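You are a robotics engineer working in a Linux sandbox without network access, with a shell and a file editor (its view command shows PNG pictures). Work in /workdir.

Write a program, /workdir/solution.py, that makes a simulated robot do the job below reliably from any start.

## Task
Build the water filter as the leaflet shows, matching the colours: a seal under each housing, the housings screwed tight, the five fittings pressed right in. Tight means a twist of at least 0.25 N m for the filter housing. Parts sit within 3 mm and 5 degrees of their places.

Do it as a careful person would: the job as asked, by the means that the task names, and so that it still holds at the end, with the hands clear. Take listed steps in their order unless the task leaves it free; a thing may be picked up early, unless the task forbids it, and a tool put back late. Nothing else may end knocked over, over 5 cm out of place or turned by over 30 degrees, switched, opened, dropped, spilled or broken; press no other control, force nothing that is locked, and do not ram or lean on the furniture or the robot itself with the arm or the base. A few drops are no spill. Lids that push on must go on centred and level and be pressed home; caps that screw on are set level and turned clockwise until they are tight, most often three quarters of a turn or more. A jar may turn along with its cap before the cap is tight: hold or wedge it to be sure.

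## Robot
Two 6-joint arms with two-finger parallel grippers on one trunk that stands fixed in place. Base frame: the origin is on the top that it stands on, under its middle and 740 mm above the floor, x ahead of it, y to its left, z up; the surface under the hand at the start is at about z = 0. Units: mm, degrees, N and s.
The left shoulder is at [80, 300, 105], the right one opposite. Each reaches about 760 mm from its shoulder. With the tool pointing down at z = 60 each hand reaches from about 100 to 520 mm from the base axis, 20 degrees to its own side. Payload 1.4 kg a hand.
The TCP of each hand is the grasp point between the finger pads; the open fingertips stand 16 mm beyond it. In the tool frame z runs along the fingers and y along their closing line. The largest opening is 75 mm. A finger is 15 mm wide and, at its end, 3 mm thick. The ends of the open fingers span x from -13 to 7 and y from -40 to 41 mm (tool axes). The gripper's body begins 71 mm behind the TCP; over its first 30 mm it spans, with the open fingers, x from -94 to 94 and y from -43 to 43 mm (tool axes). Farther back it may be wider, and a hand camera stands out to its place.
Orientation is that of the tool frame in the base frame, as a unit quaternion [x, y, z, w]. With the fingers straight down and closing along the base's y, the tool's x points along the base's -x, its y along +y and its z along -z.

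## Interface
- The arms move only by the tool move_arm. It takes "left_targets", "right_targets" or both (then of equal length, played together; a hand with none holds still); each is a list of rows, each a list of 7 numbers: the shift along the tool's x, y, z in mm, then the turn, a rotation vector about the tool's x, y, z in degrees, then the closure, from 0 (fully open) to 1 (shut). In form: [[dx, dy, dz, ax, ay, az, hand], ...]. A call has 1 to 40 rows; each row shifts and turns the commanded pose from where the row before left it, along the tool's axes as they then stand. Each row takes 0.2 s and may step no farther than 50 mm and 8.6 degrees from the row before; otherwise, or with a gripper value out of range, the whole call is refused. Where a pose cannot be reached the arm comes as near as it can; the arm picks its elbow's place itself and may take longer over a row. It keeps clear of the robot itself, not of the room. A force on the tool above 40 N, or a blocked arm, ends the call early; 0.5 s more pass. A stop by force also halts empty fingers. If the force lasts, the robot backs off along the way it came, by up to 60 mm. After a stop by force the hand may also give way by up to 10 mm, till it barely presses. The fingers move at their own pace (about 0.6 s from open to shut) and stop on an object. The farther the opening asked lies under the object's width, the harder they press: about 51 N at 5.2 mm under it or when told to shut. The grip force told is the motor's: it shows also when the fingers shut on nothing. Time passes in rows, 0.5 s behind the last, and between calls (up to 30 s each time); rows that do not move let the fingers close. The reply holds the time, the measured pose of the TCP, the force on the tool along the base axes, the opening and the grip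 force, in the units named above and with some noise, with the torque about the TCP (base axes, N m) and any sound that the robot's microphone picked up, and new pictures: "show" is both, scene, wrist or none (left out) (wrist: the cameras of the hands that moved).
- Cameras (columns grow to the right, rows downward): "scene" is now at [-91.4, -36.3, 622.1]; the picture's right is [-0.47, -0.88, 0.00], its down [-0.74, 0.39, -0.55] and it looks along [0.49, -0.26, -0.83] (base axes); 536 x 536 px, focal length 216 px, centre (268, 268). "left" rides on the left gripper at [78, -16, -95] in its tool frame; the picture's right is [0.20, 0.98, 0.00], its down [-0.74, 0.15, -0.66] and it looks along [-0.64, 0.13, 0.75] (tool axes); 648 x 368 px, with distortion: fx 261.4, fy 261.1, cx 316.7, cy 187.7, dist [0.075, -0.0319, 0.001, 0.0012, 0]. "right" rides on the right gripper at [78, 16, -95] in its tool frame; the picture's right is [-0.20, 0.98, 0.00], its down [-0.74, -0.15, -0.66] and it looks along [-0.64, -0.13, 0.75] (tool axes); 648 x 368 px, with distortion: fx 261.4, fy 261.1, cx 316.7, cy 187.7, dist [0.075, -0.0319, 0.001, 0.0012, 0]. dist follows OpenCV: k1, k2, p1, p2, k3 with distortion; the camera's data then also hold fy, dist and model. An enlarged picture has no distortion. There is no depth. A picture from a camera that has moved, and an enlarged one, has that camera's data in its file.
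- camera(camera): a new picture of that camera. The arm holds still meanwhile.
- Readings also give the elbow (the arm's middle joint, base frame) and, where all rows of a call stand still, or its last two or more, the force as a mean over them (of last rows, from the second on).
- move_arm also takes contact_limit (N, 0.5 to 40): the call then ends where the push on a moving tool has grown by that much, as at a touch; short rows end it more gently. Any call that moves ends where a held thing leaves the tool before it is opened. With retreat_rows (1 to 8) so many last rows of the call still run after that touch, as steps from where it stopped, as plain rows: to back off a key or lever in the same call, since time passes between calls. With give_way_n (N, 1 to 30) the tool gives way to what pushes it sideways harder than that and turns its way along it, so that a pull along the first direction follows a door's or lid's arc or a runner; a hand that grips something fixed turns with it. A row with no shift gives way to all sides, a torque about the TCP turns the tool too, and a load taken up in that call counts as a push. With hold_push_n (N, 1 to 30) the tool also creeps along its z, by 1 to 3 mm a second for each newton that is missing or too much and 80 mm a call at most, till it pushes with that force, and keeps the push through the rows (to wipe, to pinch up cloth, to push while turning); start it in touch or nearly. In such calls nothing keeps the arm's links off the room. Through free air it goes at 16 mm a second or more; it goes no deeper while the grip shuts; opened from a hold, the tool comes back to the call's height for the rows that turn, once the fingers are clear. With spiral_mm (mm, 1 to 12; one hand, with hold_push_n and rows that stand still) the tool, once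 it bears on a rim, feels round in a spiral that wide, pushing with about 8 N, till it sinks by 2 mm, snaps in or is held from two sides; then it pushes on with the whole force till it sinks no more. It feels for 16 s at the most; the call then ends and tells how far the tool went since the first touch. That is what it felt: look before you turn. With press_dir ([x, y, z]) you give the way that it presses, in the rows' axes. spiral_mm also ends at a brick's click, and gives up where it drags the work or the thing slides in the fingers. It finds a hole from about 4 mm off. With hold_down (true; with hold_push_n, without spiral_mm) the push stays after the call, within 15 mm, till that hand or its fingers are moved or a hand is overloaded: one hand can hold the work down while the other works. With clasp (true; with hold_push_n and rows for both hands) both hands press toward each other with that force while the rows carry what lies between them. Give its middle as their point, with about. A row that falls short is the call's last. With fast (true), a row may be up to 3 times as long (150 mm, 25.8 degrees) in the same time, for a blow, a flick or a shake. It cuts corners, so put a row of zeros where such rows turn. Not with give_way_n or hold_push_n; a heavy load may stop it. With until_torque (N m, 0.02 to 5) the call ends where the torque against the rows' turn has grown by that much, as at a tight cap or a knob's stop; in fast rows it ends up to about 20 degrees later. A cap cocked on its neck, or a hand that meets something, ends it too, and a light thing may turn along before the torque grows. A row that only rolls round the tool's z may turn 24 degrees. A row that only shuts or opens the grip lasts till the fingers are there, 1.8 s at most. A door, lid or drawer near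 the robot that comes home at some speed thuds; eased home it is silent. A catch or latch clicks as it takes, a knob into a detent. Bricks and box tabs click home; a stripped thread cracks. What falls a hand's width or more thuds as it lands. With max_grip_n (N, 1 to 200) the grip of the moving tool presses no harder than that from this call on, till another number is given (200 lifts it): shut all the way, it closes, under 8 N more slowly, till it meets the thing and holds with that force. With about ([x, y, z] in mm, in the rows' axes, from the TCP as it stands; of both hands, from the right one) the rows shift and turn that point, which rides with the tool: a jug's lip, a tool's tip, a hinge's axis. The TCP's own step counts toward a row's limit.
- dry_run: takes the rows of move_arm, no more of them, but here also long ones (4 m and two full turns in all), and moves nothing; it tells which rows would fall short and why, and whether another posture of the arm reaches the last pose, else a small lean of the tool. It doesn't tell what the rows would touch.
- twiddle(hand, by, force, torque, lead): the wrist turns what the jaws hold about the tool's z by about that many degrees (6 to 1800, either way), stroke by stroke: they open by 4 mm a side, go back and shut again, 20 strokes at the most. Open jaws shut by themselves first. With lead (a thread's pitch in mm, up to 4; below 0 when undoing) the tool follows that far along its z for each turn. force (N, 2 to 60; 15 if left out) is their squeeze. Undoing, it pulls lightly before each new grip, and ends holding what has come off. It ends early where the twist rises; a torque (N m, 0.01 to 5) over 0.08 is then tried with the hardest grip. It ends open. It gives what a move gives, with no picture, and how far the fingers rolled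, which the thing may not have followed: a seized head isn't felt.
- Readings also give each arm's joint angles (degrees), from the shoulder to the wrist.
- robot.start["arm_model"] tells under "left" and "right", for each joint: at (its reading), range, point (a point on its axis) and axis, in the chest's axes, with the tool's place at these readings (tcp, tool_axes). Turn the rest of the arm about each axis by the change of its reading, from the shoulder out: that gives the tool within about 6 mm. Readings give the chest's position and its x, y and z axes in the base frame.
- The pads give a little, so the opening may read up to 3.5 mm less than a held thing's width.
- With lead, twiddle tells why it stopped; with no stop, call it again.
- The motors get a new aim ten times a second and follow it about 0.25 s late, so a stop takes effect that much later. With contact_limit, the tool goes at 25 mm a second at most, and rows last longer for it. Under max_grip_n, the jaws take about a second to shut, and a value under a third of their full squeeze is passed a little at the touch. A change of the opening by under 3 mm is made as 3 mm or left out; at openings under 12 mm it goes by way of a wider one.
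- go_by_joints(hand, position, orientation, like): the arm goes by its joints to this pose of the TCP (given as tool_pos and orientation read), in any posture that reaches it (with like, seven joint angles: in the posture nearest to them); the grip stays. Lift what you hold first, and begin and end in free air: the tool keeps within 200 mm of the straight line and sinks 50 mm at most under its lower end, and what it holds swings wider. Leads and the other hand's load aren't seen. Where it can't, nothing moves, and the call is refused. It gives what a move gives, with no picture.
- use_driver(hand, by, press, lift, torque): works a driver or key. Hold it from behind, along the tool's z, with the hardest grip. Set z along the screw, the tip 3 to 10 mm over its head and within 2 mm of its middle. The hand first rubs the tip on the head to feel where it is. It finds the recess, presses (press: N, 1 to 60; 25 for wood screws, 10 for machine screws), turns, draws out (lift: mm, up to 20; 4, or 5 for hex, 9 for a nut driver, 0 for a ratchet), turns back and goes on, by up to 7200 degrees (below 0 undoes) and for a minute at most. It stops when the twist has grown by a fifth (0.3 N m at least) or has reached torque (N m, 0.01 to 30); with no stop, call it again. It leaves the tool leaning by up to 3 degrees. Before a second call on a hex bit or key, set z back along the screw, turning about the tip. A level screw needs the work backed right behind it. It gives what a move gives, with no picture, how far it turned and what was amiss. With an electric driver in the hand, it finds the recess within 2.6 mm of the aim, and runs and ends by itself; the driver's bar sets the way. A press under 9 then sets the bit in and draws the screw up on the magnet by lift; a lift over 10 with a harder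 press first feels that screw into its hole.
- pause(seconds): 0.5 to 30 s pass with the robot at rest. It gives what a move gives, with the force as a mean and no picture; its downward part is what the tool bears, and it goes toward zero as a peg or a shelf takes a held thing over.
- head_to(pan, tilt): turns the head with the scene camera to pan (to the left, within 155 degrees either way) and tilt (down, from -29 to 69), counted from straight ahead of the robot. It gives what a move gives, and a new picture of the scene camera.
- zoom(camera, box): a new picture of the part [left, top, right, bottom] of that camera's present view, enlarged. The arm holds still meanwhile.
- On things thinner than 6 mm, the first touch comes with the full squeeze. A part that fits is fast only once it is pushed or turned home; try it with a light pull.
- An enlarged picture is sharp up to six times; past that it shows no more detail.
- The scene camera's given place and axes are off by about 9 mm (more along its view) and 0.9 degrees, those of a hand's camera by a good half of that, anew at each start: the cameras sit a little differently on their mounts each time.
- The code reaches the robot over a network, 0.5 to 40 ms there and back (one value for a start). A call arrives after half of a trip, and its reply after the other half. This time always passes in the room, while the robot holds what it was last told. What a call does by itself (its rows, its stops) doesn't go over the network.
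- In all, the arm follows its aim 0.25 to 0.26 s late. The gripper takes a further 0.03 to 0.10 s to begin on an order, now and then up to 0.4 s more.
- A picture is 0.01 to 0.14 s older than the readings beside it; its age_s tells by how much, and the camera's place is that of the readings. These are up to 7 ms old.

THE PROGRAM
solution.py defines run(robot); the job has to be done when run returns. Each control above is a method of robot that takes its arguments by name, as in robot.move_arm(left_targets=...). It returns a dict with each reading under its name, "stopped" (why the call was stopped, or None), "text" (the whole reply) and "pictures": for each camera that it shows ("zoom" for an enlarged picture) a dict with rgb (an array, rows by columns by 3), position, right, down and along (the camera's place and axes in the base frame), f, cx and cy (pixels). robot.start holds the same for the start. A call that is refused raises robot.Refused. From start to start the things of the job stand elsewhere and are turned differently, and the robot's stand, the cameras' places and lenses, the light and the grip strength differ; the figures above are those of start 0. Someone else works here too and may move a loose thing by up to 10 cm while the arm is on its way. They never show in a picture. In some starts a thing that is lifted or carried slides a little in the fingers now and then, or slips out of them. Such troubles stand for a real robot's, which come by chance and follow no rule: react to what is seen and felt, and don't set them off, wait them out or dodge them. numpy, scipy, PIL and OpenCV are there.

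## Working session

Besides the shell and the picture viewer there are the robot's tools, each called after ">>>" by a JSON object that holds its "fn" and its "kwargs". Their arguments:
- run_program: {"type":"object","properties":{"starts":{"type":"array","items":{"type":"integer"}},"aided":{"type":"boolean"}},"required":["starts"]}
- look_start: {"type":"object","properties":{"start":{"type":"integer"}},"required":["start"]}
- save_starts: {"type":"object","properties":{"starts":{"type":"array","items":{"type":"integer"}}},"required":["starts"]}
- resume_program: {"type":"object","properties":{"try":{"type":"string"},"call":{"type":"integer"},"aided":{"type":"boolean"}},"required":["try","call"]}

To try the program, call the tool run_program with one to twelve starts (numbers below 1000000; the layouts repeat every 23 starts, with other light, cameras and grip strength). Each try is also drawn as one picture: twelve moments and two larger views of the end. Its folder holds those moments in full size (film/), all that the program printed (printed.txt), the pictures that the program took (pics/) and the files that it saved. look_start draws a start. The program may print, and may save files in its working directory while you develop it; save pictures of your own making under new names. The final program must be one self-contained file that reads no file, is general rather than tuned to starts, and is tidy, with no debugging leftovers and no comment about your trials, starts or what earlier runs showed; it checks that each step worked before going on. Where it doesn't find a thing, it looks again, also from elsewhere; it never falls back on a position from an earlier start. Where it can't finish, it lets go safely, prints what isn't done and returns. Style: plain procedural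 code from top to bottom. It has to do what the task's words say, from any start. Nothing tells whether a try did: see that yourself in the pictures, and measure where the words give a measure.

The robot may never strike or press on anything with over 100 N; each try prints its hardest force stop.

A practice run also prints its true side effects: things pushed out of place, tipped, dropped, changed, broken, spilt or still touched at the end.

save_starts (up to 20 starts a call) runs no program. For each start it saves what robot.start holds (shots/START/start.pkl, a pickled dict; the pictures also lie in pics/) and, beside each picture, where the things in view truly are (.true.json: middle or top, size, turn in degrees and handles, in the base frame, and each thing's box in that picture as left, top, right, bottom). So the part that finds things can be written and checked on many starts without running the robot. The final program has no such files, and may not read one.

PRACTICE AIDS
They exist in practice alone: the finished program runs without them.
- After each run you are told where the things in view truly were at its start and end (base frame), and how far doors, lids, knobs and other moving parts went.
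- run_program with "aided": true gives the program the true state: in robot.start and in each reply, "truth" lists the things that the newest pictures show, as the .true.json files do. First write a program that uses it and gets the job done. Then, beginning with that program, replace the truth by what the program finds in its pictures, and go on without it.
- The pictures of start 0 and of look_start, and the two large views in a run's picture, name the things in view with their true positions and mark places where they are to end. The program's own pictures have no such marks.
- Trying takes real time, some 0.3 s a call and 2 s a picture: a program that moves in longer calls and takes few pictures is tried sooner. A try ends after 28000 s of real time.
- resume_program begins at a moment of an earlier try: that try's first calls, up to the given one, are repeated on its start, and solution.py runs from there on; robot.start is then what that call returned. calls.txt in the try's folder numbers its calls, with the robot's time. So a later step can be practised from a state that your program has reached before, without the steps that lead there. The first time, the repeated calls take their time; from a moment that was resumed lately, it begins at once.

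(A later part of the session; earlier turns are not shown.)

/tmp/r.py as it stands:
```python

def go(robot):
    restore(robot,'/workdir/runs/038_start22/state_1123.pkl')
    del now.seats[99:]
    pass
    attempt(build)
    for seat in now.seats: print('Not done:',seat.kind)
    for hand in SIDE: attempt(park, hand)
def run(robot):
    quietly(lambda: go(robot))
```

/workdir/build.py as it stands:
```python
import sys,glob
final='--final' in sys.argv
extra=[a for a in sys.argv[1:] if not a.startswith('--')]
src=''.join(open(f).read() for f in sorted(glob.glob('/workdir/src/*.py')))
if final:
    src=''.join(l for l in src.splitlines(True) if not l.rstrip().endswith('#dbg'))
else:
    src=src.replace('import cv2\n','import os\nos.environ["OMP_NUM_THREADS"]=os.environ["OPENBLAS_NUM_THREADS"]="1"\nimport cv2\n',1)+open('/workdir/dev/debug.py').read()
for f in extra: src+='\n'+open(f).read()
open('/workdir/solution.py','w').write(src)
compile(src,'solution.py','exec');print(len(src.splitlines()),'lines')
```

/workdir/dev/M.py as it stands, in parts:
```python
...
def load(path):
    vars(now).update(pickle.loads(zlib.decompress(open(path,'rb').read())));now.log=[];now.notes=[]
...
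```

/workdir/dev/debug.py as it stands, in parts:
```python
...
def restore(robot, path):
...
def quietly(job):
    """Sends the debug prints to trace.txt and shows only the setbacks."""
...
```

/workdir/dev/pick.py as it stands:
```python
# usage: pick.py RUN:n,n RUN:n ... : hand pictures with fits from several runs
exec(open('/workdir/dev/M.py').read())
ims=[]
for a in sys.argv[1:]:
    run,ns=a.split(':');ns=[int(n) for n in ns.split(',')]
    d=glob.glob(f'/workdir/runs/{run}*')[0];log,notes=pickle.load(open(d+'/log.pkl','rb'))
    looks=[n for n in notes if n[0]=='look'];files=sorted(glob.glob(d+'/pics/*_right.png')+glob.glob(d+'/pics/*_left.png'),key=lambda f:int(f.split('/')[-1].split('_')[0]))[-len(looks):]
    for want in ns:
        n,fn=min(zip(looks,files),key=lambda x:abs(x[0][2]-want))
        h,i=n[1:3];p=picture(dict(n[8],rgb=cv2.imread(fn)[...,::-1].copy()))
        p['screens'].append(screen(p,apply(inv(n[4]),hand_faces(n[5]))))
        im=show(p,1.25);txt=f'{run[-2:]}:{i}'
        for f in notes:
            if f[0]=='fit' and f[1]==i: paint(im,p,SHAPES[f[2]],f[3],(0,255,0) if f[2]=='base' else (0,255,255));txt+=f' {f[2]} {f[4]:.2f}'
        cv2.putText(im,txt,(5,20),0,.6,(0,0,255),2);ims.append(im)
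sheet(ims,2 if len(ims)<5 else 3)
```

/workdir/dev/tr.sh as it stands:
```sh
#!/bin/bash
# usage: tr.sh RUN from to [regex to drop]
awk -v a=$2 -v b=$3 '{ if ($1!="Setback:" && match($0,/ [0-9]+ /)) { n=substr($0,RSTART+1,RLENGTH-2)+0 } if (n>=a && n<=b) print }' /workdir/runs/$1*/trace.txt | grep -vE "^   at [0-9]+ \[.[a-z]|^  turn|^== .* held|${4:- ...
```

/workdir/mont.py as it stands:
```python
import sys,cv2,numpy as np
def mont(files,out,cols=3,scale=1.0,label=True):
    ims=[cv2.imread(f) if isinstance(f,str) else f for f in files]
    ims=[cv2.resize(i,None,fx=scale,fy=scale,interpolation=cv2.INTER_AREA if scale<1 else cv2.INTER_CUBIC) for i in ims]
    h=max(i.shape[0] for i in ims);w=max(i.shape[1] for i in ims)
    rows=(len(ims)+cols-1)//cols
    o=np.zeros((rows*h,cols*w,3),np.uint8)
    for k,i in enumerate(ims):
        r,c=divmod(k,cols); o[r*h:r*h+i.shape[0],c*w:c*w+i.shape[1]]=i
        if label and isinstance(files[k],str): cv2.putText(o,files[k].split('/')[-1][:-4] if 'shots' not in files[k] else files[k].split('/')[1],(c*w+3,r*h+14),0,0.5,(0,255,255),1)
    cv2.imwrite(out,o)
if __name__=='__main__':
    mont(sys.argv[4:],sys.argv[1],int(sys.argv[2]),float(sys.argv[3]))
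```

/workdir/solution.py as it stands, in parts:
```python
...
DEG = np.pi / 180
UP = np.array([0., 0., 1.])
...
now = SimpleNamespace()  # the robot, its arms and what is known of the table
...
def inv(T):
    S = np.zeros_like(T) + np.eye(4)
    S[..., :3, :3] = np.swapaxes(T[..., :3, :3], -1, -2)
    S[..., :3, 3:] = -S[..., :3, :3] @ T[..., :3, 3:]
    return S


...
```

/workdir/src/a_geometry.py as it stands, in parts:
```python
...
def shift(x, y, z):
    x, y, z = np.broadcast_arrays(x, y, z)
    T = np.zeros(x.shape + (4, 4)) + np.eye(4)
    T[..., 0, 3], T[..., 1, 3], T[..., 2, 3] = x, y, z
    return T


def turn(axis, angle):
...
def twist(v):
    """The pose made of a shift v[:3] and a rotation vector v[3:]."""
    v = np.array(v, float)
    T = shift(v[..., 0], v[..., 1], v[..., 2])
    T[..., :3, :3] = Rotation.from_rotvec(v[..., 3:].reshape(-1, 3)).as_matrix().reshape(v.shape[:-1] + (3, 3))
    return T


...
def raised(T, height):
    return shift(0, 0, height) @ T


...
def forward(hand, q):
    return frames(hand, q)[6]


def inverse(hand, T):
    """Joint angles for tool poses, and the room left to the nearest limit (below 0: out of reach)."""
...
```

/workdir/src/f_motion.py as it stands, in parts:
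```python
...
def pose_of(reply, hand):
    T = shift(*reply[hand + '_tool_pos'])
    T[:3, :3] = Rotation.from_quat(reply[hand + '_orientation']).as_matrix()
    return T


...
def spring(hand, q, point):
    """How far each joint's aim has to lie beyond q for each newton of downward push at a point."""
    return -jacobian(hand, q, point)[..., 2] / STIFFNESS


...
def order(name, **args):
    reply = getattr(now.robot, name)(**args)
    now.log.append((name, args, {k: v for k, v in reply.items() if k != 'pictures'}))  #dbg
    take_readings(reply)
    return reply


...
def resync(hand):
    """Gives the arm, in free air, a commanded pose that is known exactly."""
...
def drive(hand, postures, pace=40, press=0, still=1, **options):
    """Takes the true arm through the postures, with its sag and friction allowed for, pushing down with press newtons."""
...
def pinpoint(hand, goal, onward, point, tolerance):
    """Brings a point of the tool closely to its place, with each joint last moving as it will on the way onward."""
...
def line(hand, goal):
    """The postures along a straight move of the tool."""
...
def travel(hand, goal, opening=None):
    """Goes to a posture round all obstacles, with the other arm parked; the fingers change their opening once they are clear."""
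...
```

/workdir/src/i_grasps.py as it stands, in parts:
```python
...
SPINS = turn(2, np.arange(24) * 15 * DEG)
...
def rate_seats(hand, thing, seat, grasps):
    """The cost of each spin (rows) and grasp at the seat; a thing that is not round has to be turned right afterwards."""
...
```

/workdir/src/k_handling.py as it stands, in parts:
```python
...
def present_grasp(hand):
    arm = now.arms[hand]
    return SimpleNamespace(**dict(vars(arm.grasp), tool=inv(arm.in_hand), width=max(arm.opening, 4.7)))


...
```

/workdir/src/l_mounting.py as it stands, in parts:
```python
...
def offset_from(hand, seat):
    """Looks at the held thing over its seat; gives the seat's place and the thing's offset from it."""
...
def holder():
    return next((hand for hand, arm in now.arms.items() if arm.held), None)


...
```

```bash
cd /workdir && dev/tr.sh 043_start26 771 1100 'travel|held|  at |grip' | cut -c1-150 | head -90
```

```text
 measured 771 0.78 base 0.73 [ 0.1 0.1 0.4 -0.4 -0.1 -0.3]
== 771 done elbow cpu 161 t 1565
PLAN 772 spout 7.4 right [ 262.5 -414.2 34.5] [ 0.3 0. -1. ] [-14.5 0. 57.1] [-26.3 0. -9.5]
 seen 776 spout 0.51 0.52 [ 261.7 -415.8 34.5] [-0.8 -1.6 0. ] [-0. 0. 1.]
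SEAT 782 spout 6.1 285
 off 784 base 0.73 [-1. 0.5 0.5] [-0. -0.1 26.5] [0.2 0.3] [-1.1 -0.3 1.1]
 off 786 base 0.70 [-0.9 -0.5 0.4] [-1.6 3. 22.2] [ 0.7 -0.8] [0.2 0.8 0.4]
 off 790 base 0.68 [-0.8 -1.4 -1.7] [ 1.6 2. 10.3] [-4.1 6.9] [-1.2 0.4 15.6]
 MISS 791 next [0. 0. 0.]
 off 793 base 0.64 [-2.6 0.3 -0.4] [ 3.9 -4.2 21. ] [-1. 2.2] [-1.8 1. -1.6]
 off 798 base 0.62 [-0.1 -1.1 -2.2] [-0.2 2.2 13.5] [-1.3 0.3] [ 1.6 -1.6 17.3]
 MISS 799 next [ 0. -0.2 0. ]
 off 801 base 0.63 [-1.7 0.5 0.6] [ 2.2 -1.6 21.9] [-0.1 0.2] [ 1. 0.4 -1.9]
 off 804 base 0.62 [-0. -1. -2.5] [-0.4 2.9 14.1] [-0.5 -1.1] [ 0.9 -3.1 18.6]
 MISS 805 next [ 0. -0.2 0. ]
 off 807 base 0.64 [-1.8 0.4 0.6] [ 3. -0.4 19.7] [-0.5 -0.4] [ 0.2 -0.6 -2.1]
 off 813 base 0.62 [ 0.2 -1.6 -2.6] [-1.7 4.1 14.2] [ 0.4 -0.4] [ 2. -4.7 19. ]
 MISS 814 next [ 0. -0.2 0. ]
 off 816 base 0.62 [-1.7 0.4 0.4] [ 1.2 -0.8 19.1] [ 0. -0.3] [ 1.1 1.1 -2.3]
 off 822 base 0.62 [ 0.3 -1.1 -2.8] [-1.4 3.1 14. ] [-0.5 -0.8] [ 0.4 -3.3 18.9]
 MISS 823 next [ 0. -0.2 0. ]
 off 825 base 0.64 [-1.7 0.5 0.4] [ 2.2 -2.5 20. ] [-0. 0.2] [-0.5 0.8 -2.8]
 off 831 base 0.63 [-0. -1.1 -2.5] [ 0.1 2.3 13.7] [-0.2 -0.5] [ 1.2 -3.2 18.8]
 MISS 832 next [ 0. -0.2 0. ]
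 off 834 base 0.63 [-1.7 0.6 0.6] [ 1.1 -1.5 19.1] [ 0.3 -0.2] [ 0.6 0.7 -1.7]
 off 838 base 0.64 [ 0.1 -0.9 -2.7] [-0.8 3.6 13.9] [-0.4 -0.9] [ 0.8 -3.7 19.5]
 MISS 839 next [ 0. -0.2 0. ]
 off 841 base 0.63 [-1.9 0.5 0.4] [ 2.8 -1.9 19.6] [-0.3 0.5] [ 0.5 -0.6 -2.4]
 off 844 base 0.62 [-0.2 -0.9 -2.7] [-0.5 1.3 13.7] [-0.5 -0.9] [ 0.4 -4.3 19.5]
 MISS 845 next [ 0. -0.2 0. ]
 off 847 base 0.62 [-1.9 0.5 0.4] [ 4. -1.6 20.5] [-0.6 -0. ] [ 1.3 -0.1 -1.7]
 off 851 base 0.63 [-0.2 -0.9 -2.6] [ 0.4 2.6 13.3] [-0.3 -0.7] [ 1. -2.5 19. ]
 MISS 852 next [ 0. -0.2 0. ]
 off 854 base 0.63 [-2. 0.7 0.6] [ 0.6 -3.5 20.2] [0.6 0.7] [ 0.9 -0.7 -1.2]
 off 858 base 0.63 [ 0.3 -0.7 -2.3] [-1.9 2.5 13.9] [-0.3 -0.6] [ 1.7 -5.6 19.1]
 MISS 859 next [ 0. -0.2 0. ]
 off 861 base 0.63 [-1.7 1.1 0.3] [ 0.6 -0.3 18.6] [ 0.5 -0.5] [ 0.3 -0.9 -2.2]
 off 864 base 0.61 [-0.1 -1.5 -3. ] [-1.3 4.2 13.8] [ 0.1 -0.2] [ 1.6 -6.9 18.5]
 MISS 865 next [ 0. -0.2 0. ]
 off 867 base 0.65 [-2. 1.2 0.3] [ 1.5 -4.6 19.5] [0.1 0.9] [-0.5 0.3 -1.8]
 off 870 base 0.63 [ 0.3 -0.7 -2.7] [-2. 2.3 13.5] [-0.1 -0.8] [ 0.1 -6.3 20.4]
 MISS 871 next [ 0. -0.2 0. ]
Setback: the spout does not go in
Setback: the spout has to be brought in anew
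SEAT 875 spout 9.1 285
 off 877 base 0.65 [-1.5 0. 0. ] [ 0.2 -1.4 27.4] [0.4 0.3] [-1.5 0.5 0.6]
 off 879 base 0.66 [-1.5 -0.2 0. ] [-1.7 -0.7 22.6] [0.5 0.3] [0.1 0.2 0.6]
 off 885 base 0.61 [-0.3 -1.2 -3.2] [ 0.5 4. 14.5] [-0.4 -1.2] [-1.6 -3.2 16.9]
 MISS 886 next [0. 0. 0.]
 off 888 base 0.66 [-1.6 0.4 0.6] [ 2.1 -0.2 18.8] [-0.1 -0.8] [ 0.4 0.4 -1.6]
 off 893 base 0.64 [ 0.2 -0.7 -2.7] [-1.6 4.6 14. ] [-0.5 -1.5] [ 1.6 -4.7 18.6]
 MISS 894 next [0. 0. 0.]
 off 896 base 0.64 [-1.7 0.8 0.5] [ 0.4 -1.1 19.8] [0.2 0.2] [ 0.5 0. -3.4]
 off 899 base 0.64 [ 0. -0.7 -2.7] [-1.9 4.4 13.9] [-0. -1.3] [-1.2 -4.9 17.9]
 MISS 900 next [0. 0. 0.]
 off 902 base 0.65 [-1.6 0.5 0.6] [-0.3 -1.7 19.3] [0.1 0.2] [ 1.6 0. -1.9]
 off 908 base 0.64 [ 0. -0.7 -2.7] [-1.7 3.4 13.7] [-0.2 -0.8] [-0.9 -3.7 17.6]
 MISS 909 next [0. 0. 0.]
 off 911 base 0.66 [-1.7 0.6 0.3] [ 1. -2. 20.7] [0.1 0.5] [ 0.1 1.4 -2.6]
 off 916 base 0.63 [ 0. -0.6 -3. ] [ 0.5 2.5 14. ] [-0.6 -0.7] [ 0.2 -2.9 18.9]
 MISS 917 next [0. 0. 0.]
 off 919 base 0.65 [-1.7 0.5 0.5] [ 3.5 -1.5 20.3] [-1. 0.5] [ 0.9 0.9 -2.2]
 off 922 base 0.65 [ 0.2 -0.8 -2.9] [-1.9 3. 14.1] [-0. -0.8] [ 0.2 -4. 18.4]
 MISS 923 next [0. 0. 0.]
 off 925 base 0.64 [-1.9 0.9 0.2] [ 2.3 -0.9 19. ] [-0. -0.3] [ 0.3 -0.1 -1.6]
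 off 931 base 0.65 [ 0.2 -1.7 -2.8] [-2. 6.3 14. ] [ 0.1 -0.8] [ 1.4 -2.4 17.3]
 MISS 932 next [0. 0. 0.]
 off 934 base 0.65 [-1.5 1.3 0.7] [ 0.2 -2.2 19.1] [ 0.8 -0.2] [-0.5 -1.2 -2.5]
 off 940 base 0.65 [ 0.3 -1.5 -2.5] [ 0.8 3.8 14. ] [-1.2 0.1] [ 1.5 -2.2 17.9]
 MISS 941 next [0. 0. 0.]
 off 943 base 0.67 [-1.8 0.8 0.5] [ 4.2 -2.6 21. ] [-0.5 -0.5] [ 0.6 0. -2.2]
 off 947 base 0.64 [ 0. -0.8 -2.9] [-0.9 3.2 14.2] [-0.2 -0.8] [-0.5 -2.4 17.1]
 MISS 948 next [0. 0. 0.]
 off 950 base 0.64 [-2. 0.5 0.2] [ 4.2 -1. 19.7] [-0.2 -0.3] [ 0.7 0.9 -2.5]
 off 955 base 0.65 [ 0.1 -0.9 -2.7] [-1.8 4.7 13.9] [ 0. -1.4] [ 0.9 -3.3 18.2]
 MISS 956 next [0. 0. 0.]
 off 958 base 0.64 [-1.6 0.9 0.6] [ 1.6 -2.6 19.1] [-0.1 0.2] [ 0.9 0. -2.6]
 off 964 base 0.65 [ 0.1 -1.5 -2.8] [-1.8 3.3 14.1] [-0.2 -0.7] [ 1.1 -3.6 18.5]
 MISS 965 next [0. 0. 0.]
 off 967 base 0.64 [-1.7 0.9 0.2] [ 3.4 -2.8 20.3] [0.2 0.1] [ 0.3 0. -1.6]
 off 971 base 0.65 [ 0.1 -1.4 -2.7] [-1.7 6.3 13.8] [ 0. -1.2] [ 0.6 -5.3 19.2]
 MISS 972 next [0. 0. 0.]
Setback: the spout does not go in
Setback: the spout has to be brought in anew
 LAY 976 8.2 [ 480.7 -268.4 7.9] [-0.4 0.3 0.9]
 seen 982 spout 0.43 0.70 [ 460.5 -263.3 10.6] [ -9.6 -1.9 -18.7] [-1. -0.1 -0.1]
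PLAN 983 spout 54.4 right [ 460.5 -263.3 10.6] relay [ 1. 0. -0.] [-29. 0. 8.] [ 0 0 -28]
 seen 986 spout 0.56 0.88 [ 453.3 -262.9 10.4] [-7.2 0.3 -0.3] [-1. 0. -0.1]
 LAY 992 41.1 [179.3 103.1 11.3] [-1. -0.1 0.2]
 seen 998 spout 0.45 0.90 [158.5 95.5 10.7] [ 3.6 -6.2 -6.3] [-1. 0.1 -0.1]
```

```bash
cd /workdir && python dev/pick.py 043_start26:786,790,801,804
```

```text
(no output)
```

View /tmp/a.png

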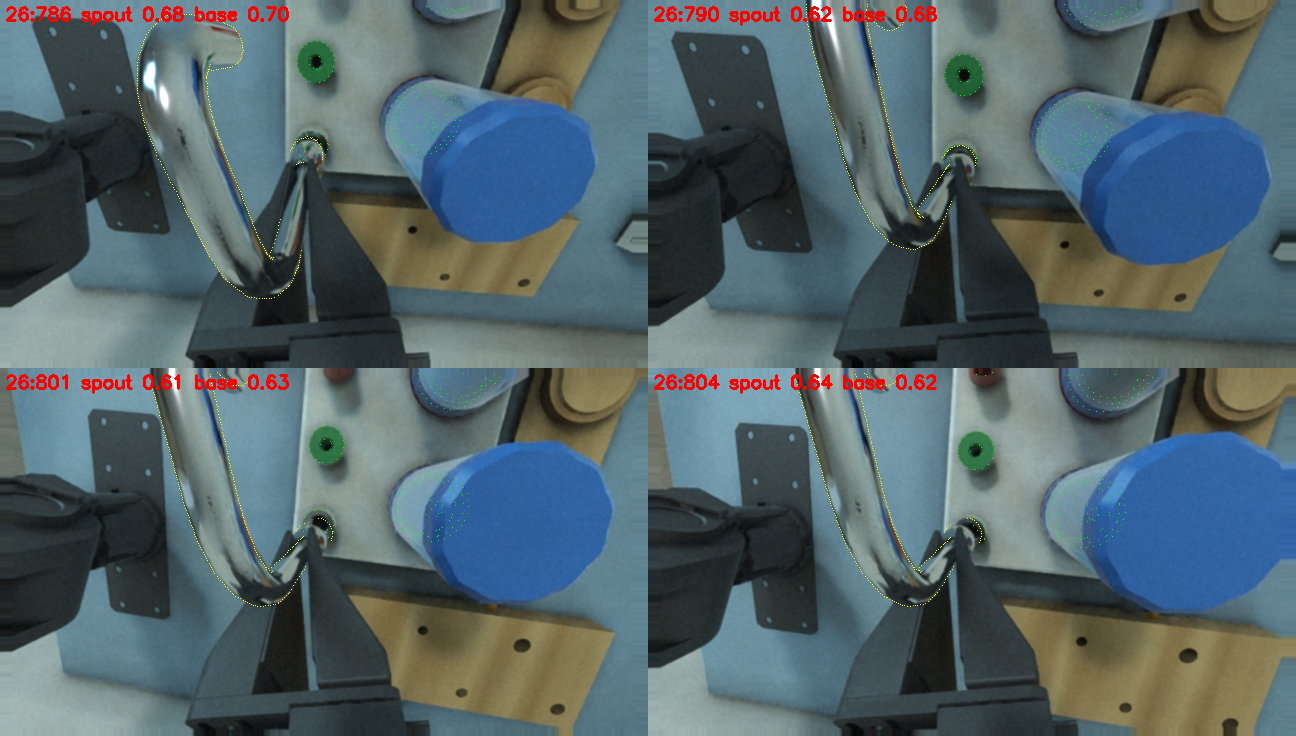

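```bash
cd /workdir && grep -l spiral runs/*/solution.py dev/* 2>/dev/null | head; grep -h -i spiral runs/*/calls.txt | head -5 | cut -c1-300; cat dev/resume.py; dev/tr.sh 043_start27 824 960 'travel|  at |grip|MISS' | cut -c1-150 | head -60
```

```text
# usage: resume.py RUNFOLDER CALL [step] : builds a solution.py that goes on from a checkpoint
import sys,os,glob
d=glob.glob('/workdir/runs/'+sys.argv[1]+'*')[0] if not os.path.isdir('/workdir/runs/'+sys.argv[1]) else '/workdir/runs/'+sys.argv[1]
n=sys.argv[2];count=int(sys.argv[3]) if len(sys.argv)>3 else 99
open('/tmp/r.py','w').write(f'''
def go(robot):
    restore(robot,'{d}/state_{n}.pkl')
    del now.seats[{count}:]
    {sys.argv[4] if len(sys.argv)>4 else 'pass'}
    attempt(build)
    for seat in now.seats: print('Not done:',seat.kind)
    for hand in SIDE: attempt(park, hand)
def run(robot):
    quietly(lambda: go(robot))
''')
os.system('cd /workdir && python build.py /tmp/r.py')
print(os.path.basename(d),n)
 measured 824 0.79 base 0.61 [ 0.1 0.1 2.3 -0.1 0.1 -0.5]
== 824 done elbow cpu 149 t 1708
PLAN 825 spout 14.9 right [ 146.1 -376.6 36. ] [ 0.3 0. -1. ] [-18.6 0. 72.5] [-26.3 0. -9.5]
 seen 828 spout 0.71 0.77 [ 146.3 -381.1 37.3] [ 0.2 -4.4 1.3] [-0. 0. 1.]
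 held 833 0.53 [-1.4 -0.2 -1. ] 1.0 8.3
SEAT 833 spout 7.8 120
 held 835 0.36 [-0.7 -0.7 -0.6] 11.3 8.3
 off 835 base 0.39 [-0.8 0.3 0.9] [-5.2 2.4 31.5] [ 4.9 -7.3] [ 1. -1.2 4.3]
Setback: the spout has slid in the fingers
 held 836 0.52 [ 0.5 -0.4 5. ] 8.5 8.3
Setback: the spout has to be brought in anew
 held 838 0.64 [-0.4 -0.2 -0.2] 0.7 8.3
SEAT 839 spout 6.6 135
 held 841 0.63 [-0.6 0.8 -0.4] 2.2 8.3
 off 841 base 0.45 [ 0.6 -1.7 0.2] [-9.1 0.8 26.4] [ 2.3 -1.7] [ 1. -1.4 2.7]
 held 843 0.64 [0.3 0.3 0. ] 0.4 8.3
 off 843 base 0.47 [ 0.5 -2.1 0.4] [-8.4 2.6 26. ] [ 1.3 -1.1] [-3.4 -4.5 -1.8]
 held 846 0.62 [-0.1 -0. 0.1] 0.1 8.3
 off 846 base 0.51 [ 0.2 -2. -0.8] [-9.7 3.3 19.8] [ 0.6 -1.8] [-0.5 -1. 19.4]
 held 849 0.64 [ 0.4 -0.5 -0.1] 0.9 8.3
 off 849 base 0.47 [ 0.3 -2.5 0.2] [-9.8 3.1 23.3] [ 2.3 -0.9] [-3.4 -2. -1.8]
 held 855 0.65 [-0.3 -0. -0.2] 0.3 8.3
 off 855 base 0.49 [ 0.6 -2.6 -1.4] [-6.7 2.2 19.8] [ 0.5 -2.1] [-1.2 1.2 19.6]
 held 858 0.65 [ 0. -0.1 0.1] 0.3 8.3
 off 858 base 0.54 [ 1.1 -2.6 -0.4] [-5.5 2.3 22.9] [ 0.9 -1.5] [-2.9 -3. 1.4]
 held 864 0.61 [-0.2 -0.2 -0.2] 0.3 8.3
 off 864 base 0.54 [ 0.1 -2.5 -1.7] [-4.9 1.8 20.1] [-0.2 -1.6] [-2. -3. 18.6]
 held 867 0.64 [-0.5 -0.1 -0.1] 0.4 8.3
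 off 867 base 0.54 [ 0.3 -2.3 -0.6] [-3.1 0.5 23.3] [ 0. -0.3] [-3.7 -2.8 2.4]
 held 873 0.64 [-0.3 -0.1 -0. ] 0.2 8.3
 off 873 base 0.58 [-0.4 -3.2 -3.2] [-2.6 2.1 21.8] [-1. -1.9] [-3.6 -0.2 19.8]
 held 876 0.66 [ 1.1 0.3 -0. ] 0.8 8.3
 off 876 base 0.49 [ 0.3 -1.7 -0.1] [-2.5 2.6 23. ] [ 0.4 -1.5] [-2.6 -4.9 1.8]
 held 882 0.62 [-0.3 -0. 0.2] 0.3 8.3
 off 882 base 0.59 [-0.3 -2.4 -2. ] [-2.7 4.1 20.3] [-1.1 -2.2] [-1.5 -2.8 20.3]
 held 885 0.64 [ 0.5 0.1 -0.2] 0.1 8.3
 off 885 base 0.54 [ 0.2 -2. -0.2] [-2. 3.4 22.8] [-0.2 -0.8] [-2.6 -4.2 3.6]
 held 891 0.63 [-0.4 -0.1 0.1] 0.2 8.3
 off 891 base 0.54 [ 0.2 -2.9 -2.1] [-2.4 3.8 20.2] [-0.9 -1.9] [-0.8 -1. 21.8]
 held 894 0.60 [-0.1 0. -0.2] 0.3 8.3
 off 894 base 0.54 [ 0.4 -2.5 0. ] [-1. 2.7 22.6] [-0.3 -0.8] [-3.2 -2.7 3.6]
 held 900 0.61 [-0.3 -0.2 0.1] 0.3 8.3
 off 900 base 0.52 [-0.2 -2.7 -1.9] [-1.6 3.3 20.3] [-0.9 -2.1] [-3.7 -1.8 16.3]
 held 903 0.66 [ 0.3 0. -0.1] 0.2 8.3
 off 903 base 0.56 [ 0.1 -2.4 -0.1] [-0.8 2.8 23.1] [ 0.2 -0.6] [-1.4 -2.4 2.6]
 held 909 0.65 [-0.2 0.1 -0. ] 0.1 8.3
 off 909 base 0.59 [-1.2 -2.4 -2.8] [-0.6 3. 21.5] [-1.2 -1.8] [-1.4 -2.1 18.2]
 held 912 0.62 [ 0.7 0. -0.4] 0.2 8.3
 off 912 base 0.60 [-0.2 -2.2 -0.2] [-0.4 2.8 22.8] [-0.8 -0.8] [-3.1 -3.8 3.4]
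 held 918 0.62 [0.1 0.2 0. ] 0.4 8.3
 off 918 base 0.56 [-0.9 -2.4 -2.1] [-0.9 3.8 20.8] [-1.2 -2.2] [-1. -1.4 19.2]
 held 921 0.56 [ 0.6 -0.1 -0.6] 0.3 8.3
 off 921 base 0.60 [-0.5 -2.2 -0.3] [-0.2 3.5 23.4] [-0.6 -0.7] [-1.6 -3.5 4.5]
 held 926 0.59 [-0.2 0.2 0.2] 0.4 8.3
 off 926 base 0.56 [-0.9 -2.5 -3. ] [-0.7 4.1 22.1] [-1.3 -2.1] [-0.6 -0.9 19.5]
Setback: something is in the way of the spout
 held 927 0.57 [-0.5 -0.1 0.3] 0.1 8.3
Setback: the spout has to be brought in anew
 held 929 0.57 [-0.4 0.1 0.4] 0.4 8.3
 LAY 930 12.1 [129.1 32.7 5.9] [-0.1 0.1 1. ]
```

```bash
cd /workdir && python dev/pick.py 043_start27:835,846,900,926
```

```text
(no output)
```

View /tmp/a.png

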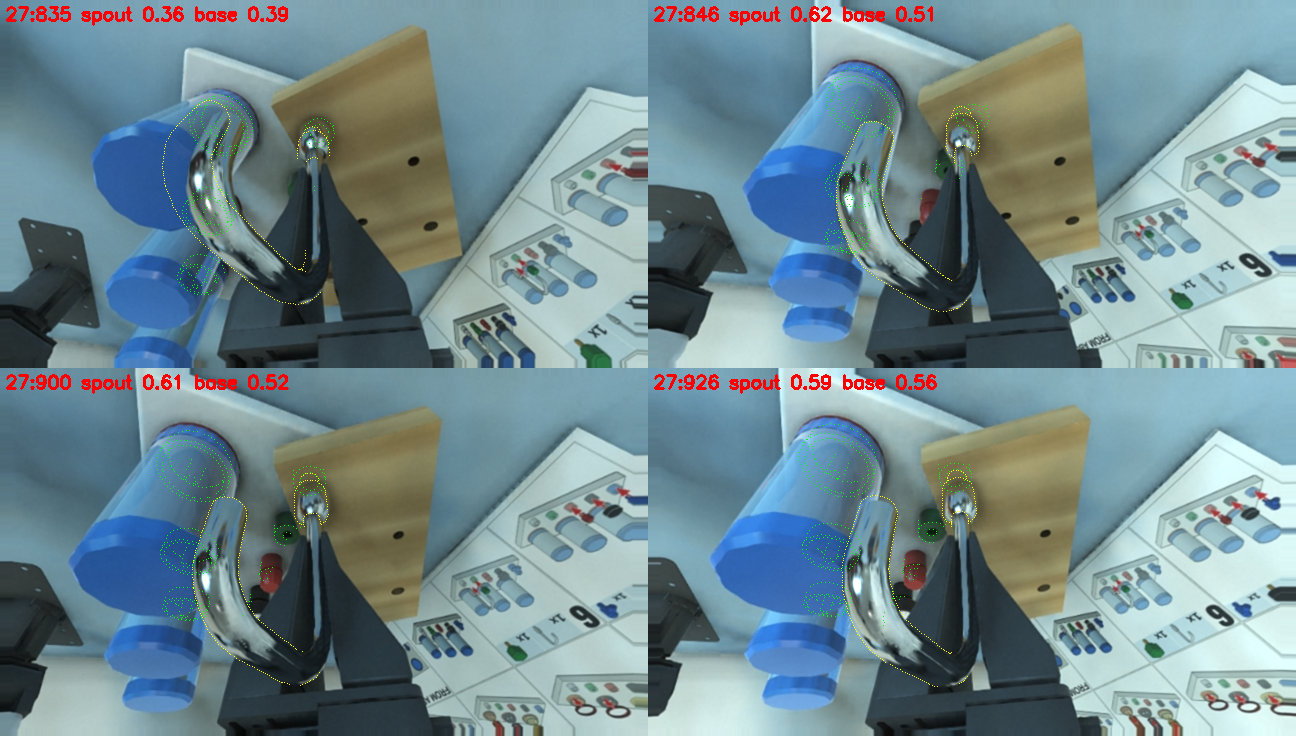

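```bash
cd /workdir && dev/tr.sh 043_start27 825 834; python dev/pick.py 043_start27:828,833; python - <<'E'
import pickle,numpy as np
np.set_printoptions(precision=1,suppress=True)
log,notes=pickle.load(open('/workdir/runs/043_start27/log.pkl','rb'))
for i in range(827,834):
    n,a,r=log[i]
    print(i+1,n,len(a.get('right_targets',[])),r['right_tool_pos'],r['right_ft_force'],r['right_wrist_torque'],r['right_opening'])
E
grep -h "PLAN.*spout" runs/04[0-3]*/trace.txt | cut -c1-140 | sed 's/  */ /g'
```

```text
PLAN 825 spout 14.9 right [ 146.1 -376.6 36. ] [ 0.3 0. -1. ] [-18.6 0. 72.5] [-26.3 0. -9.5]
 seen 828 spout 0.71 0.77 [ 146.3 -381.1 37.3] [ 0.2 -4.4 1.3] [-0. 0. 1.]
 at 830 [0.1 0.8 0.5] [ 2. 0.8 -0.2]
 grip 831 8.3 9.4 [0.5 0.4 0.6] [2.9 0.4 0.4]
 held 833 0.53 [-1.4 -0.2 -1. ] 1.0 8.3
SEAT 833 spout 7.8 120
PLAN 1124 spout 3.9 right [ 277. -363.1 34.8] [-0.2 0. -1. ] [ 17.4 0. 101.5] [-26.3 0. -9.5]
PLAN 1124 spout 6.0 right [ 277. -363.1 34.8] [ 0.3 0. -1. ] [-14.5 0. 57.1] [-26.3 0. -9.5]
PLAN 1124 spout 8.6 right [ 277. -363.1 34.8] [ 0.3 0. -1. ] [-14.5 0. 57.1] [-26.3 0. -9.5]
PLAN 858 spout 10.9 right [ 281.7 -557. 33.8] [ 0.3 0. -1. ] [-14.5 0. 57.1] [-26.3 0. -9.5]
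PLAN 897 spout 9.3 right [ 314.7 -579.7 33. ] [ 0.3 0. -1. ] [-14.5 -0. 57.1] [ 0 0 -78]
PLAN 772 spout 7.4 right [ 262.5 -414.2 34.5] [ 0.3 0. -1. ] [-14.5 0. 57.1] [-26.3 0. -9.5]
PLAN 983 spout 54.4 right [ 460.5 -263.3 10.6] relay [ 1. 0. -0.] [-29. 0. 8.] [ 0 0 -28]
PLAN 999 spout 48.9 left [158.5 95.5 10.7] relay [-1. 0. 0.] [29. 0. 8.] [ 0 0 -28]
PLAN 1017 spout 49.9 left [117.9 110.2 10.6] relay [ 1. 0. -0.] [-29. 0. 8.] [ 0 0 -28]
PLAN 1035 spout 66.7 left [111.3 144.8 10.2] relay [ 1. 0. -0.2] [-28.6 -0. 13. ] [ 0 0 -33]
PLAN 1052 spout 50.3 right [115.1 60.7 10.2] relay [-1. 0. 0.] [29. 0. 8.] [ 0 0 -28]
PLAN 1057 spout 51.3 right [117.9 67.1 10.8] relay [-1. 0. 0.] [29. 0. 8.] [ 0 0 -28]
PLAN 1060 spout 52.8 right [117.7 68.2 10.7] relay [-1. 0. 0.] [29. 0. 8.] [ 0 0 -28]
PLAN 1094 spout 50.4 right [ 162.4 -323.9 10.6] relay [-1. 0. 0.] [29. 0. 8.] [ 0 0 -28]
PLAN 1111 spout 50.9 left [112. 47.2 9.9] relay [ 1. 0. -0.] [-29. 0. 8.] [ 0 0 -28]
PLAN 1128 spout 51.2 left [115.9 9.5 10.2] relay [ 1. 0. -0.2] [-28.6 -0. 13. ] [ 0 0 -33]
PLAN 1144 spout 51.5 left [113.7 22.1 10.7] relay [ 1. 0. -0.] [-29. 0. 8.] [ 0 0 -28]
PLAN 1162 spout 50.3 left [116.3 17.8 10.3] relay [ 1. 0. -0.2] [-28.6 0. 13. ] [ 0 0 -33]
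PLAN 1166 spout 52.0 left [116.6 16.9 10.3] relay [ 1. 0. -0.2] [-28.6 -0. 13. ] [ 0 0 -33]
PLAN 1181 spout 48.9 left [112. 36.5 10.1] relay [ 1. 0. -0.] [-29. 0. 8.] [ 0 0 -28]
PLAN 1186 spout 48.5 left [112.4 37. 10.1] relay [ 1. 0. -0.] [-29. 0. 8.] [ 0 0 -28]
PLAN 1189 spout 52.0 left [111.2 32.9 10.4] relay [ 1. 0. -0.2] [-28.6 -0. 13. ] [ 0 0 -33]
PLAN 1203 spout 53.6 left [157.3 112.1 10.3] relay [-1. 0. 0.] [29. 0. 8.] [ 0 0 -28]
PLAN 1220 spout 50.0 right [138.3 102. 10.7] relay [-1. 0. 0.] [29. 0. 8.] [ 0 0 -28]
PLAN 1238 spout 49.5 right [111.8 73.6 10.5] relay [-1. 0. 0.] [29. 0. 8.] [ 0 0 -28]
PLAN 1256 spout 53.3 right [109.6 44.3 10.5] relay [-1. 0. 0.] [29. 0. 8.] [ 0 0 -28]
PLAN 1273 spout 48.0 right [202.4 119.5 10.3] relay [-1. 0. 0.] [29. 0. 8.] [ 0 0 -28]
PLAN 1304 spout 49.9 right [ 150.3 -331.2 10.7] relay [-1. 0. 0.] [29. 0. 8.] [ 0 0 -28]
PLAN 825 spout 14.9 right [ 146.1 -376.6 36. ] [ 0.3 0. -1. ] [-18.6 0. 72.5] [-26.3 0. -9.5]Traceback (most recent call last):
  File "<stdin>", line 6, in <module>
KeyError: 'right_tool_pos'
```

View /tmp/a.png

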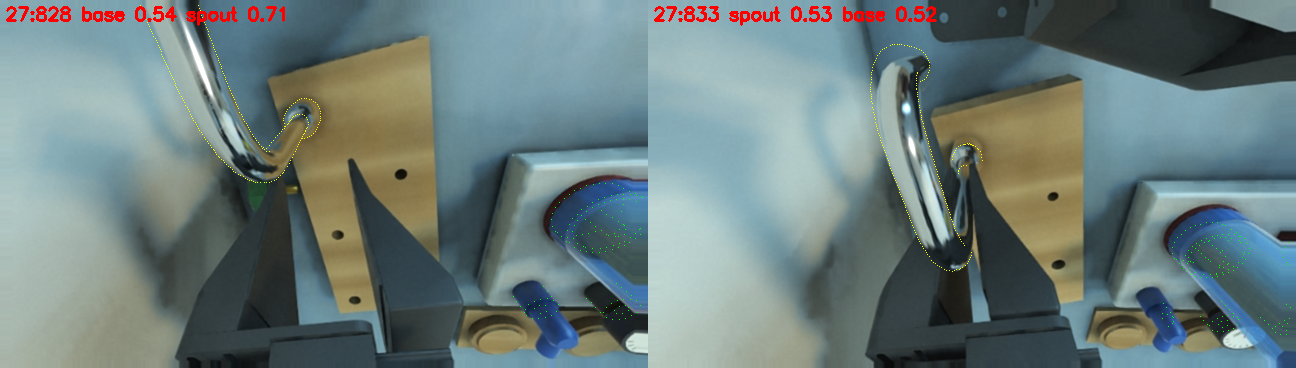

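```bash
cd /workdir && cat > /tmp/e.py <<'E'
def go(robot):
    restore(robot,'/workdir/runs/043_start26/state_782.pkl')
    seat=now.seats[0];hand=holder();arm=now.arms[hand]
    cost = rate_seats(hand, arm.held, seat, [present_grasp(hand)])[:, 0];spin=SPINS[cost.argmin()]
    travel(hand, inverse(hand, raised(now.base @ seat.pose @ spin, seat.rise + 4) @ inv(arm.in_hand))[0])
    def tool_at(height):
        facing = now.base @ seat.pose @ spin
        return shift(*place + aim + height * UP) @ turn(2, np.arctan2(facing[1, 0], facing[0, 0])) @ inv(arm.in_hand)
    for aim in np.array([(0,0,0),(2.5,0,0),(-2.5,0,0),(0,2.5,0),(0,-2.5,0.)]):
        print('AIM',aim)
        place, off = offset_from(hand, seat)
        drive(hand, line(hand, tool_at(seat.rim + 8)), 10, still=2)
        place, off = offset_from(hand, seat)
        pinpoint(hand, tool_at(seat.rim + 4), tool_at(seat.rim - 6), arm.in_hand[:3, 3], seat.play * .6)
        drive(hand, line(hand, tool_at(seat.rim)), 5, still=2)
        place, off = offset_from(hand, seat)
        t=now.log[-2][2]['time_s'];before=arm.read
        r=order('move_arm',**{hand+'_targets':[[0]*6+[1]]*3},hold_push_n=7,spiral_mm=5,press_dir=(-forward(hand,arm.aim)[2,:3]).tolist())
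        print('SPIRAL',r['stopped'],r['time_s']-t,r['text'][:330].replace('\n',' | '),'...',r['text'][-300:].replace('\n',' | '))
        arm.aim=arm.read+arm.force[2]*spring(hand,arm.q,(arm.tool@arm.in_hand)[:3,3])
        place, off = offset_from(hand, seat)
        drive(hand,line(hand,raised(arm.tool,32-off[2])),6,still=2)
        resync(hand)
def run(robot):
    quietly(lambda: go(robot))
E
python build.py /tmp/e.py
```

```text
2169 lines
```

>>> {"fn": "resume_program", "kwargs": {"try": "043_start26", "call": 782}}

```text
start 26: the program ran to its end; ended at 1744 s after 62 calls; force stops 0; side effects: wf spout is still touched; picture: runs/044_start26/film.png
truly, at the start (base frame, mm): filter base middle [293.0, -165.0, 27.0], turned -90.0 degrees; seal ring middle [417.0, -74.0, 19.0], turned 89.0 degrees; sediment cartridge middle [160.0, -147.0, 48.0], turned -81.0 degrees; seal ring middle [414.0, -161.0, 19.0], turned 89.0 degrees; carbon cartridge middle [406.0, -3.0, 48.0], turned -75.0 degrees; seal ring middle [412.0, -248.0, 19.0], turned 89.0 degrees; resin cartridge middle [487.0, 49.0, 48.0], turned 32.0 degrees; filter housing middle [226.0, 73.0, 28.0], turned -140.0 degrees; filter housing middle [354.0, 91.0, 53.0], turned 104.0 degrees; filter housing middle [491.0, 158.0, 28.0], turned 145.0 degrees; inlet elbow middle [285.0, -457.0, 8.0], turned 59.0 degrees; pressure gauge middle [613.0, -428.0, 19.0], turned 15.0 degrees; drain bung middle [350.0, -469.0, 11.0], turned -59.0 degrees; tap knob middle [396.0, -312.0, 15.0], turned -93.0 degrees; spark plug middle [398.0, 292.0, 38.0], turned 90.0 degrees; pilot nozzle middle [398.0, 250.0, 38.0], turned 90.0 degrees
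truly, at the end (base frame, mm): filter base middle [293.0, -165.0, 27.0], turned -90.0 degrees; seal ring middle [323.0, -164.0, 32.0], turned 74.0 degrees; sediment cartridge middle [323.0, -78.0, 78.0], turned -65.0 degrees; seal ring middle [324.0, -252.0, 33.0], turned -8.0 degrees; carbon cartridge middle [323.0, -166.0, 78.0], turned -96.0 degrees; resin cartridge middle [323.0, -252.0, 78.0], turned -45.0 degrees; filter housing middle [323.0, -165.0, 88.0], turned -124.0 degrees; filter housing middle [323.0, -78.0, 88.0], turned 115.0 degrees; filter housing middle [323.0, -252.0, 88.0], turned -83.0 degrees; inlet elbow middle [240.0, -57.0, 54.0], turned -90.0 degrees; pressure gauge middle [247.0, -111.0, 52.0], turned 29.0 degrees; drain bung middle [247.0, -165.0, 49.0], turned 126.0 degrees; tap knob middle [396.0, -312.0, 15.0], turned -93.0 degrees; swan spout middle [240.0, -247.0, 133.0], turned -165.0 degrees; fittings block middle [373.0, -380.0, 12.0], turned -90.0 degrees; seal board middle [415.0, -159.0, 9.0], turned -91.0 degrees
 calls 844 cpu 8
```

```bash
cd /workdir; grep -v held runs/044_start26/trace.txt | sed 's/  */ /g' | sed -E 's/(right|left)_(tool_pos|orientation|ft_force|wrist_torque|opening|grip_force|joint angles|elbow): [^|]*\| //g' | cut -c1-420
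```

```text
AIM [0. 0. 0.]
 off 784 base 0.68 [-0.8 -0.1 0.4] [ 1. -0.3 26.7] [-0.4 0.5] [0.1 1.2 1.6]
 off 786 base 0.73 [-1. -0.3 0.4] [-0.6 2.5 21.4] [ 0.4 -0.7] [0.5 1.1 0.3]
 off 791 base 0.72 [-0.9 -0.6 0.4] [ 0.5 -1.9 14.9] [-0.3 1. ] [-0.3 0.1 1.1]
 off 793 base 0.71 [-1.5 0.4 0.4] [-0.9 2.8 8.6] [-0.3 0.4] [0.9 0. 0.5]
AIM [2.5 0. 0. ]
 off 796 base 0.71 [-2. 0. -0.7] [ 2.4 -0.7 32.3] [-1.4 1.6] [-0.5 0.9 -0.6]
 off 798 base 0.70 [-1.1 -0.2 0.3] [ 0.8 -1.4 20.5] [0.1 0.4] [0.2 0.7 1.5]
 off 804 base 0.70 [-1.3 0. 0.5] [ 2. 2.6 14.4] [ 0.3 -1.2] [ 1.5 -0.9 1.6]
SPIRAL None 17.40000000000009 time_s: 1649.4 | left_mean force: [0.12, 0.09, 0.19] | right joints allow a turn about the tool's z of: [60.0, -190.0] | the right tool went since the first touch: [-0.3, -5.6, -5.6] | chest position: [-0.2, 0.1, 105.0] | chest axes: [[1.0, 0.0, 0.0001], [0.0, 1.0, -0.0001], [-0.0001, 0.0001, 1.0]] | head pan, tilt: [-14.9, 56.0]
 off 806 base 0.65 [ 0.1 -1.8 -1.8] [-0.3 4.6 8.7] [ 2.4 -7.1] [-2.3 -0.4 10.8]
AIM [-2.5 0. 0. ]
 off 809 base 0.65 [-2.5 0.3 -0.6] [12.2 4.1 29. ] [ 0.2 -8.7] [1. 0.3 0.6]
 off 811 base 0.71 [-1. 0.6 0.8] [-3.2 -1.9 20.4] [0. 0.5] [ 0.8 -0.7 0.3]
 off 817 base 0.71 [-1.1 0.8 0.3] [-2.3 -1.2 16.2] [-0.2 0.5] [ 0.1 -1.2 0.6]
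SPIRAL None 17.5 time_s: 1687.2 | left_mean force: [0.15, 0.04, 0.17] | right joints allow a turn about the tool's z of: [60.0, -200.0] | the right tool went since the first touch: [-2.7, 3.6, -0.9] | chest position: [-0.2, 0.1, 105.0] | chest axes: [[1.0, 0.0, 0.0001], [0.0, 1.0, -0.0001], [-0.0001, 0.0001, 1.0]] | head pan, tilt: [-14.9, 56.0]
 off 819 base 0.70 [-0.7 -0.5 -0.7] [ -0.7 -10.6 16.7] [-4.3 13. ] [-0.4 -2.4 8.6]
AIM [0. 2.5 0. ]
 off 822 base 0.67 [-1.9 0.9 0.2] [-3.9 -7. 30.9] [-3.6 13. ] [-0.1 -0.8 -0.1]
 off 824 base 0.66 [-2.3 0.3 -0.8] [ 0.5 1.8 21.5] [0.3 0.3] [-2.7 2.1 -2.3]
 off 829 base 0.64 [-1.5 0.1 -0.1] [-0.4 2.5 15.9] [-0.1 0.3] [ 0.7 -1.6 3.6]
SPIRAL None 17.299999999999955 time_s: 1722.5 | left_mean force: [0.15, 0.01, 0.19] | right joints allow a turn about the tool's z of: [70.0, -180.0] | the right tool went since the first touch: [-3.3, 1.6, -0.3] | chest position: [-0.2, 0.1, 105.0] | chest axes: [[1.0, 0.0, 0.0001], [0.0, 1.0, -0.0001], [-0.0001, 0.0001, 1.0]] | head pan, tilt: [-14.9, 56.0]
 off 831 base 0.66 [-1.1 -0.5 -2.3] [-2.2 9.3 14.5] [-1.9 -1.8] [ 1. -7.4 13.4]
AIM [ 0. -2.5 0. ]
 off 834 base 0.67 [-1.6 0.2 -0.8] [-10.3 28.7 45.5] [ 0.3 -7. ] [ 0.3 0.5 -0.8]
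 off 836 base 0.66 [-1.5 0.5 -0.2] [-0.5 -4.3 20.1] [-0.1 0.1] [-1.4 1.5 -0.5]
 off 840 base 0.66 [-1.1 0.6 0.1] [-0.9 -3. 14.6] [0.2 0.1] [ 0.4 -0.6 1.1]
 off 842 base 0.65 [-1. 0.2 0.5] [ 0.4 -0.4 8.8] [-0. -0.5] [ 1.7 -1.3 0.1]
```

```bash
cd /workdir && grep -A0 -E "held|SPIRAL" runs/044_start26/trace.txt | grep -v "SPIRAL None 17" | sed 's/  */ /g' | sed -E 's/(right|left)_(tool_pos|orientation|ft_force|wrist_torque|opening|grip_force|joint angles|elbow): [^|]*\| //g' | cut -c1-330 | head -14; cat > /tmp/t.py <<'E'
exec(open('/workdir/dev/M.py').read())
d='/workdir/runs/044_start26'
load('/workdir/runs/043_start26/state_782.pkl')
log,notes=pickle.load(open(d+'/log.pkl','rb'))
arm=now.arms['right'];cmd=forward('right',arm.aim)
for i in range(782,804):
    n,a,r=log[i]
    if n=='go_by_joints':
        cmd=shift(*a['position']);cmd[:3,:3]=Rotation.from_quat(a['orientation']).as_matrix()
    if n=='move_arm':
        for row in a['right_targets']: cmd=cmd@twist(np.array(row[:6])*[1,1,1,DEG,DEG,DEG])
    if 'right_tool_pos' in r:
        T=pose_of(r,'right');q=inverse('right',T)[0];aim=inverse('right',cmd)[0]
        print(i+1,n[:6],len(a.get('right_targets',[])),'q',q/DEG,'lag',(aim-q)/DEG,'tip',(T@arm.in_hand)[:3,3].round(1))
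E
python /tmp/t.py
```

```text
 held 784 0.69 [-0.2 0. -0.1] 0.3 8.3
--
 held 786 0.63 [ 0.8 -0.1 0.6] 1.1 8.3
--
 held 791 0.72 [-0.7 -0. -0.6] 1.0 8.3
--
SPIRAL stopped in row 3 (right hand): it sank and bears again, or is held from two sides; the commanded pose is now the measured one 5.5 time_s: 1614.2 | left_mean force: [0.12, 0.2, 0.39] | chest position: [-0.2, 0.1, 105.0] | chest axes: [[1.0, 0.0, 0.0], [0.0, 1.0, 0.0], [0.0, 0.0, 1.0]] | head pan, tilt: [-14.9, 56.0] | stop
 held 793 0.67 [1.1 0. 0.9] 0.1 8.3
--
 held 796 0.70 [-0.8 0. -0.8] 1.2 8.3
--
 held 798 0.71 [-0.1 0.1 -0.1] 0.2 8.3
--
 held 804 0.65 [ 0.6 -0.1 0.6] 1.0 8.3
783 move_a 24 q [-15.6  -15.67  32.    75.2   11.41  60.13] lag [-0.42  0.75  0.25 -0.45  0.37 -0.66] tip [ 250.3 -280.9   58.8]
785 move_a 3 q [-15.58 -15.48  33.05  74.32  11.45  60.19] lag [-0.65  0.66  0.29 -0.47  0.53 -0.94] tip [ 249.1 -280.4   53.8]
787 move_a 11 q [-15.16 -16.25  33.83  73.53  10.42  60.71] lag [-0.64  0.92  0.3  -0.77  0.7  -1.  ] tip [ 248.7 -282.8   51.3]
788 move_a 11 q [-15.94 -15.52  33.43  73.74  10.94  59.95] lag [-0.2   0.54  0.49 -0.96  0.51 -0.61] tip [ 249.5 -283.7   51.5]
789 move_a 11 q [-15.31 -15.65  33.63  73.39  10.76  60.44] lag [-0.62  0.5   0.37 -0.74  0.66 -0.95] tip [ 250.1 -282.4   50.7]
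790 move_a 4 q [-15.75 -15.74  34.54  72.44  10.92  60.17] lag [-0.41  0.6   0.24 -0.61  0.6  -0.86] tip [ 250.2 -283.3   47.1]
792 move_a 3 q [-15.06 -16.03  36.19  71.16  11.39  60.6 ] lag [-1.1   0.89 -1.41  0.67  0.14 -1.29] tip [ 248.5 -278.7   41.4]
794 move_a 11 q [-15.65 -16.6   31.19  76.04  11.64  59.6 ] lag [-1.09  0.36 -2.33  1.88  0.73 -1.21] tip [ 250.9 -280.5   65.2]
795 go_by_ 0 q [-15.64 -16.6   31.32  75.8   11.59  59.61] lag [-0.01 -0.   -0.14  0.25  0.04 -0.02] tip [ 251.4 -280.8   64.5]
797 move_a 6 q [-16.7  -14.14  32.83  74.32  12.18  58.2 ] lag [-0.09  0.6   0.24 -0.4   0.76 -0.33] tip [ 249.3 -281.7   51.8]
799 move_a 11 q [-16.52 -13.62  33.19  73.83  12.27  58.73] lag [-0.33  0.43  0.35 -0.61  0.76 -0.84] tip [ 249.6 -280.7   48.9]
800 move_a 11 q [-16.74 -13.89  33.25  73.86  12.37  57.94] lag [-0.13  0.59  0.17 -0.66  0.87 -0.36] tip [ 249.2 -281.1   49.5]
801 move_a 11 q [-16.52 -13.67  32.68  73.9   12.67  58.44] lag [-0.21  0.44  0.59 -0.75  0.72 -0.62] tip [ 252.3 -280.    51.5]
802 move_a 11 q [-16.37 -13.86  33.03  73.73  12.31  58.44] lag [-0.38  0.53  0.47 -0.66  1.02 -0.72] tip [ 251.  -280.6   50.1]
803 move_a 4 q [-16.42 -13.67  33.92  72.89  12.75  58.26] lag [-0.45  0.5   0.41 -0.72  0.76 -0.65] tip [ 250.6 -279.    46.3]
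```

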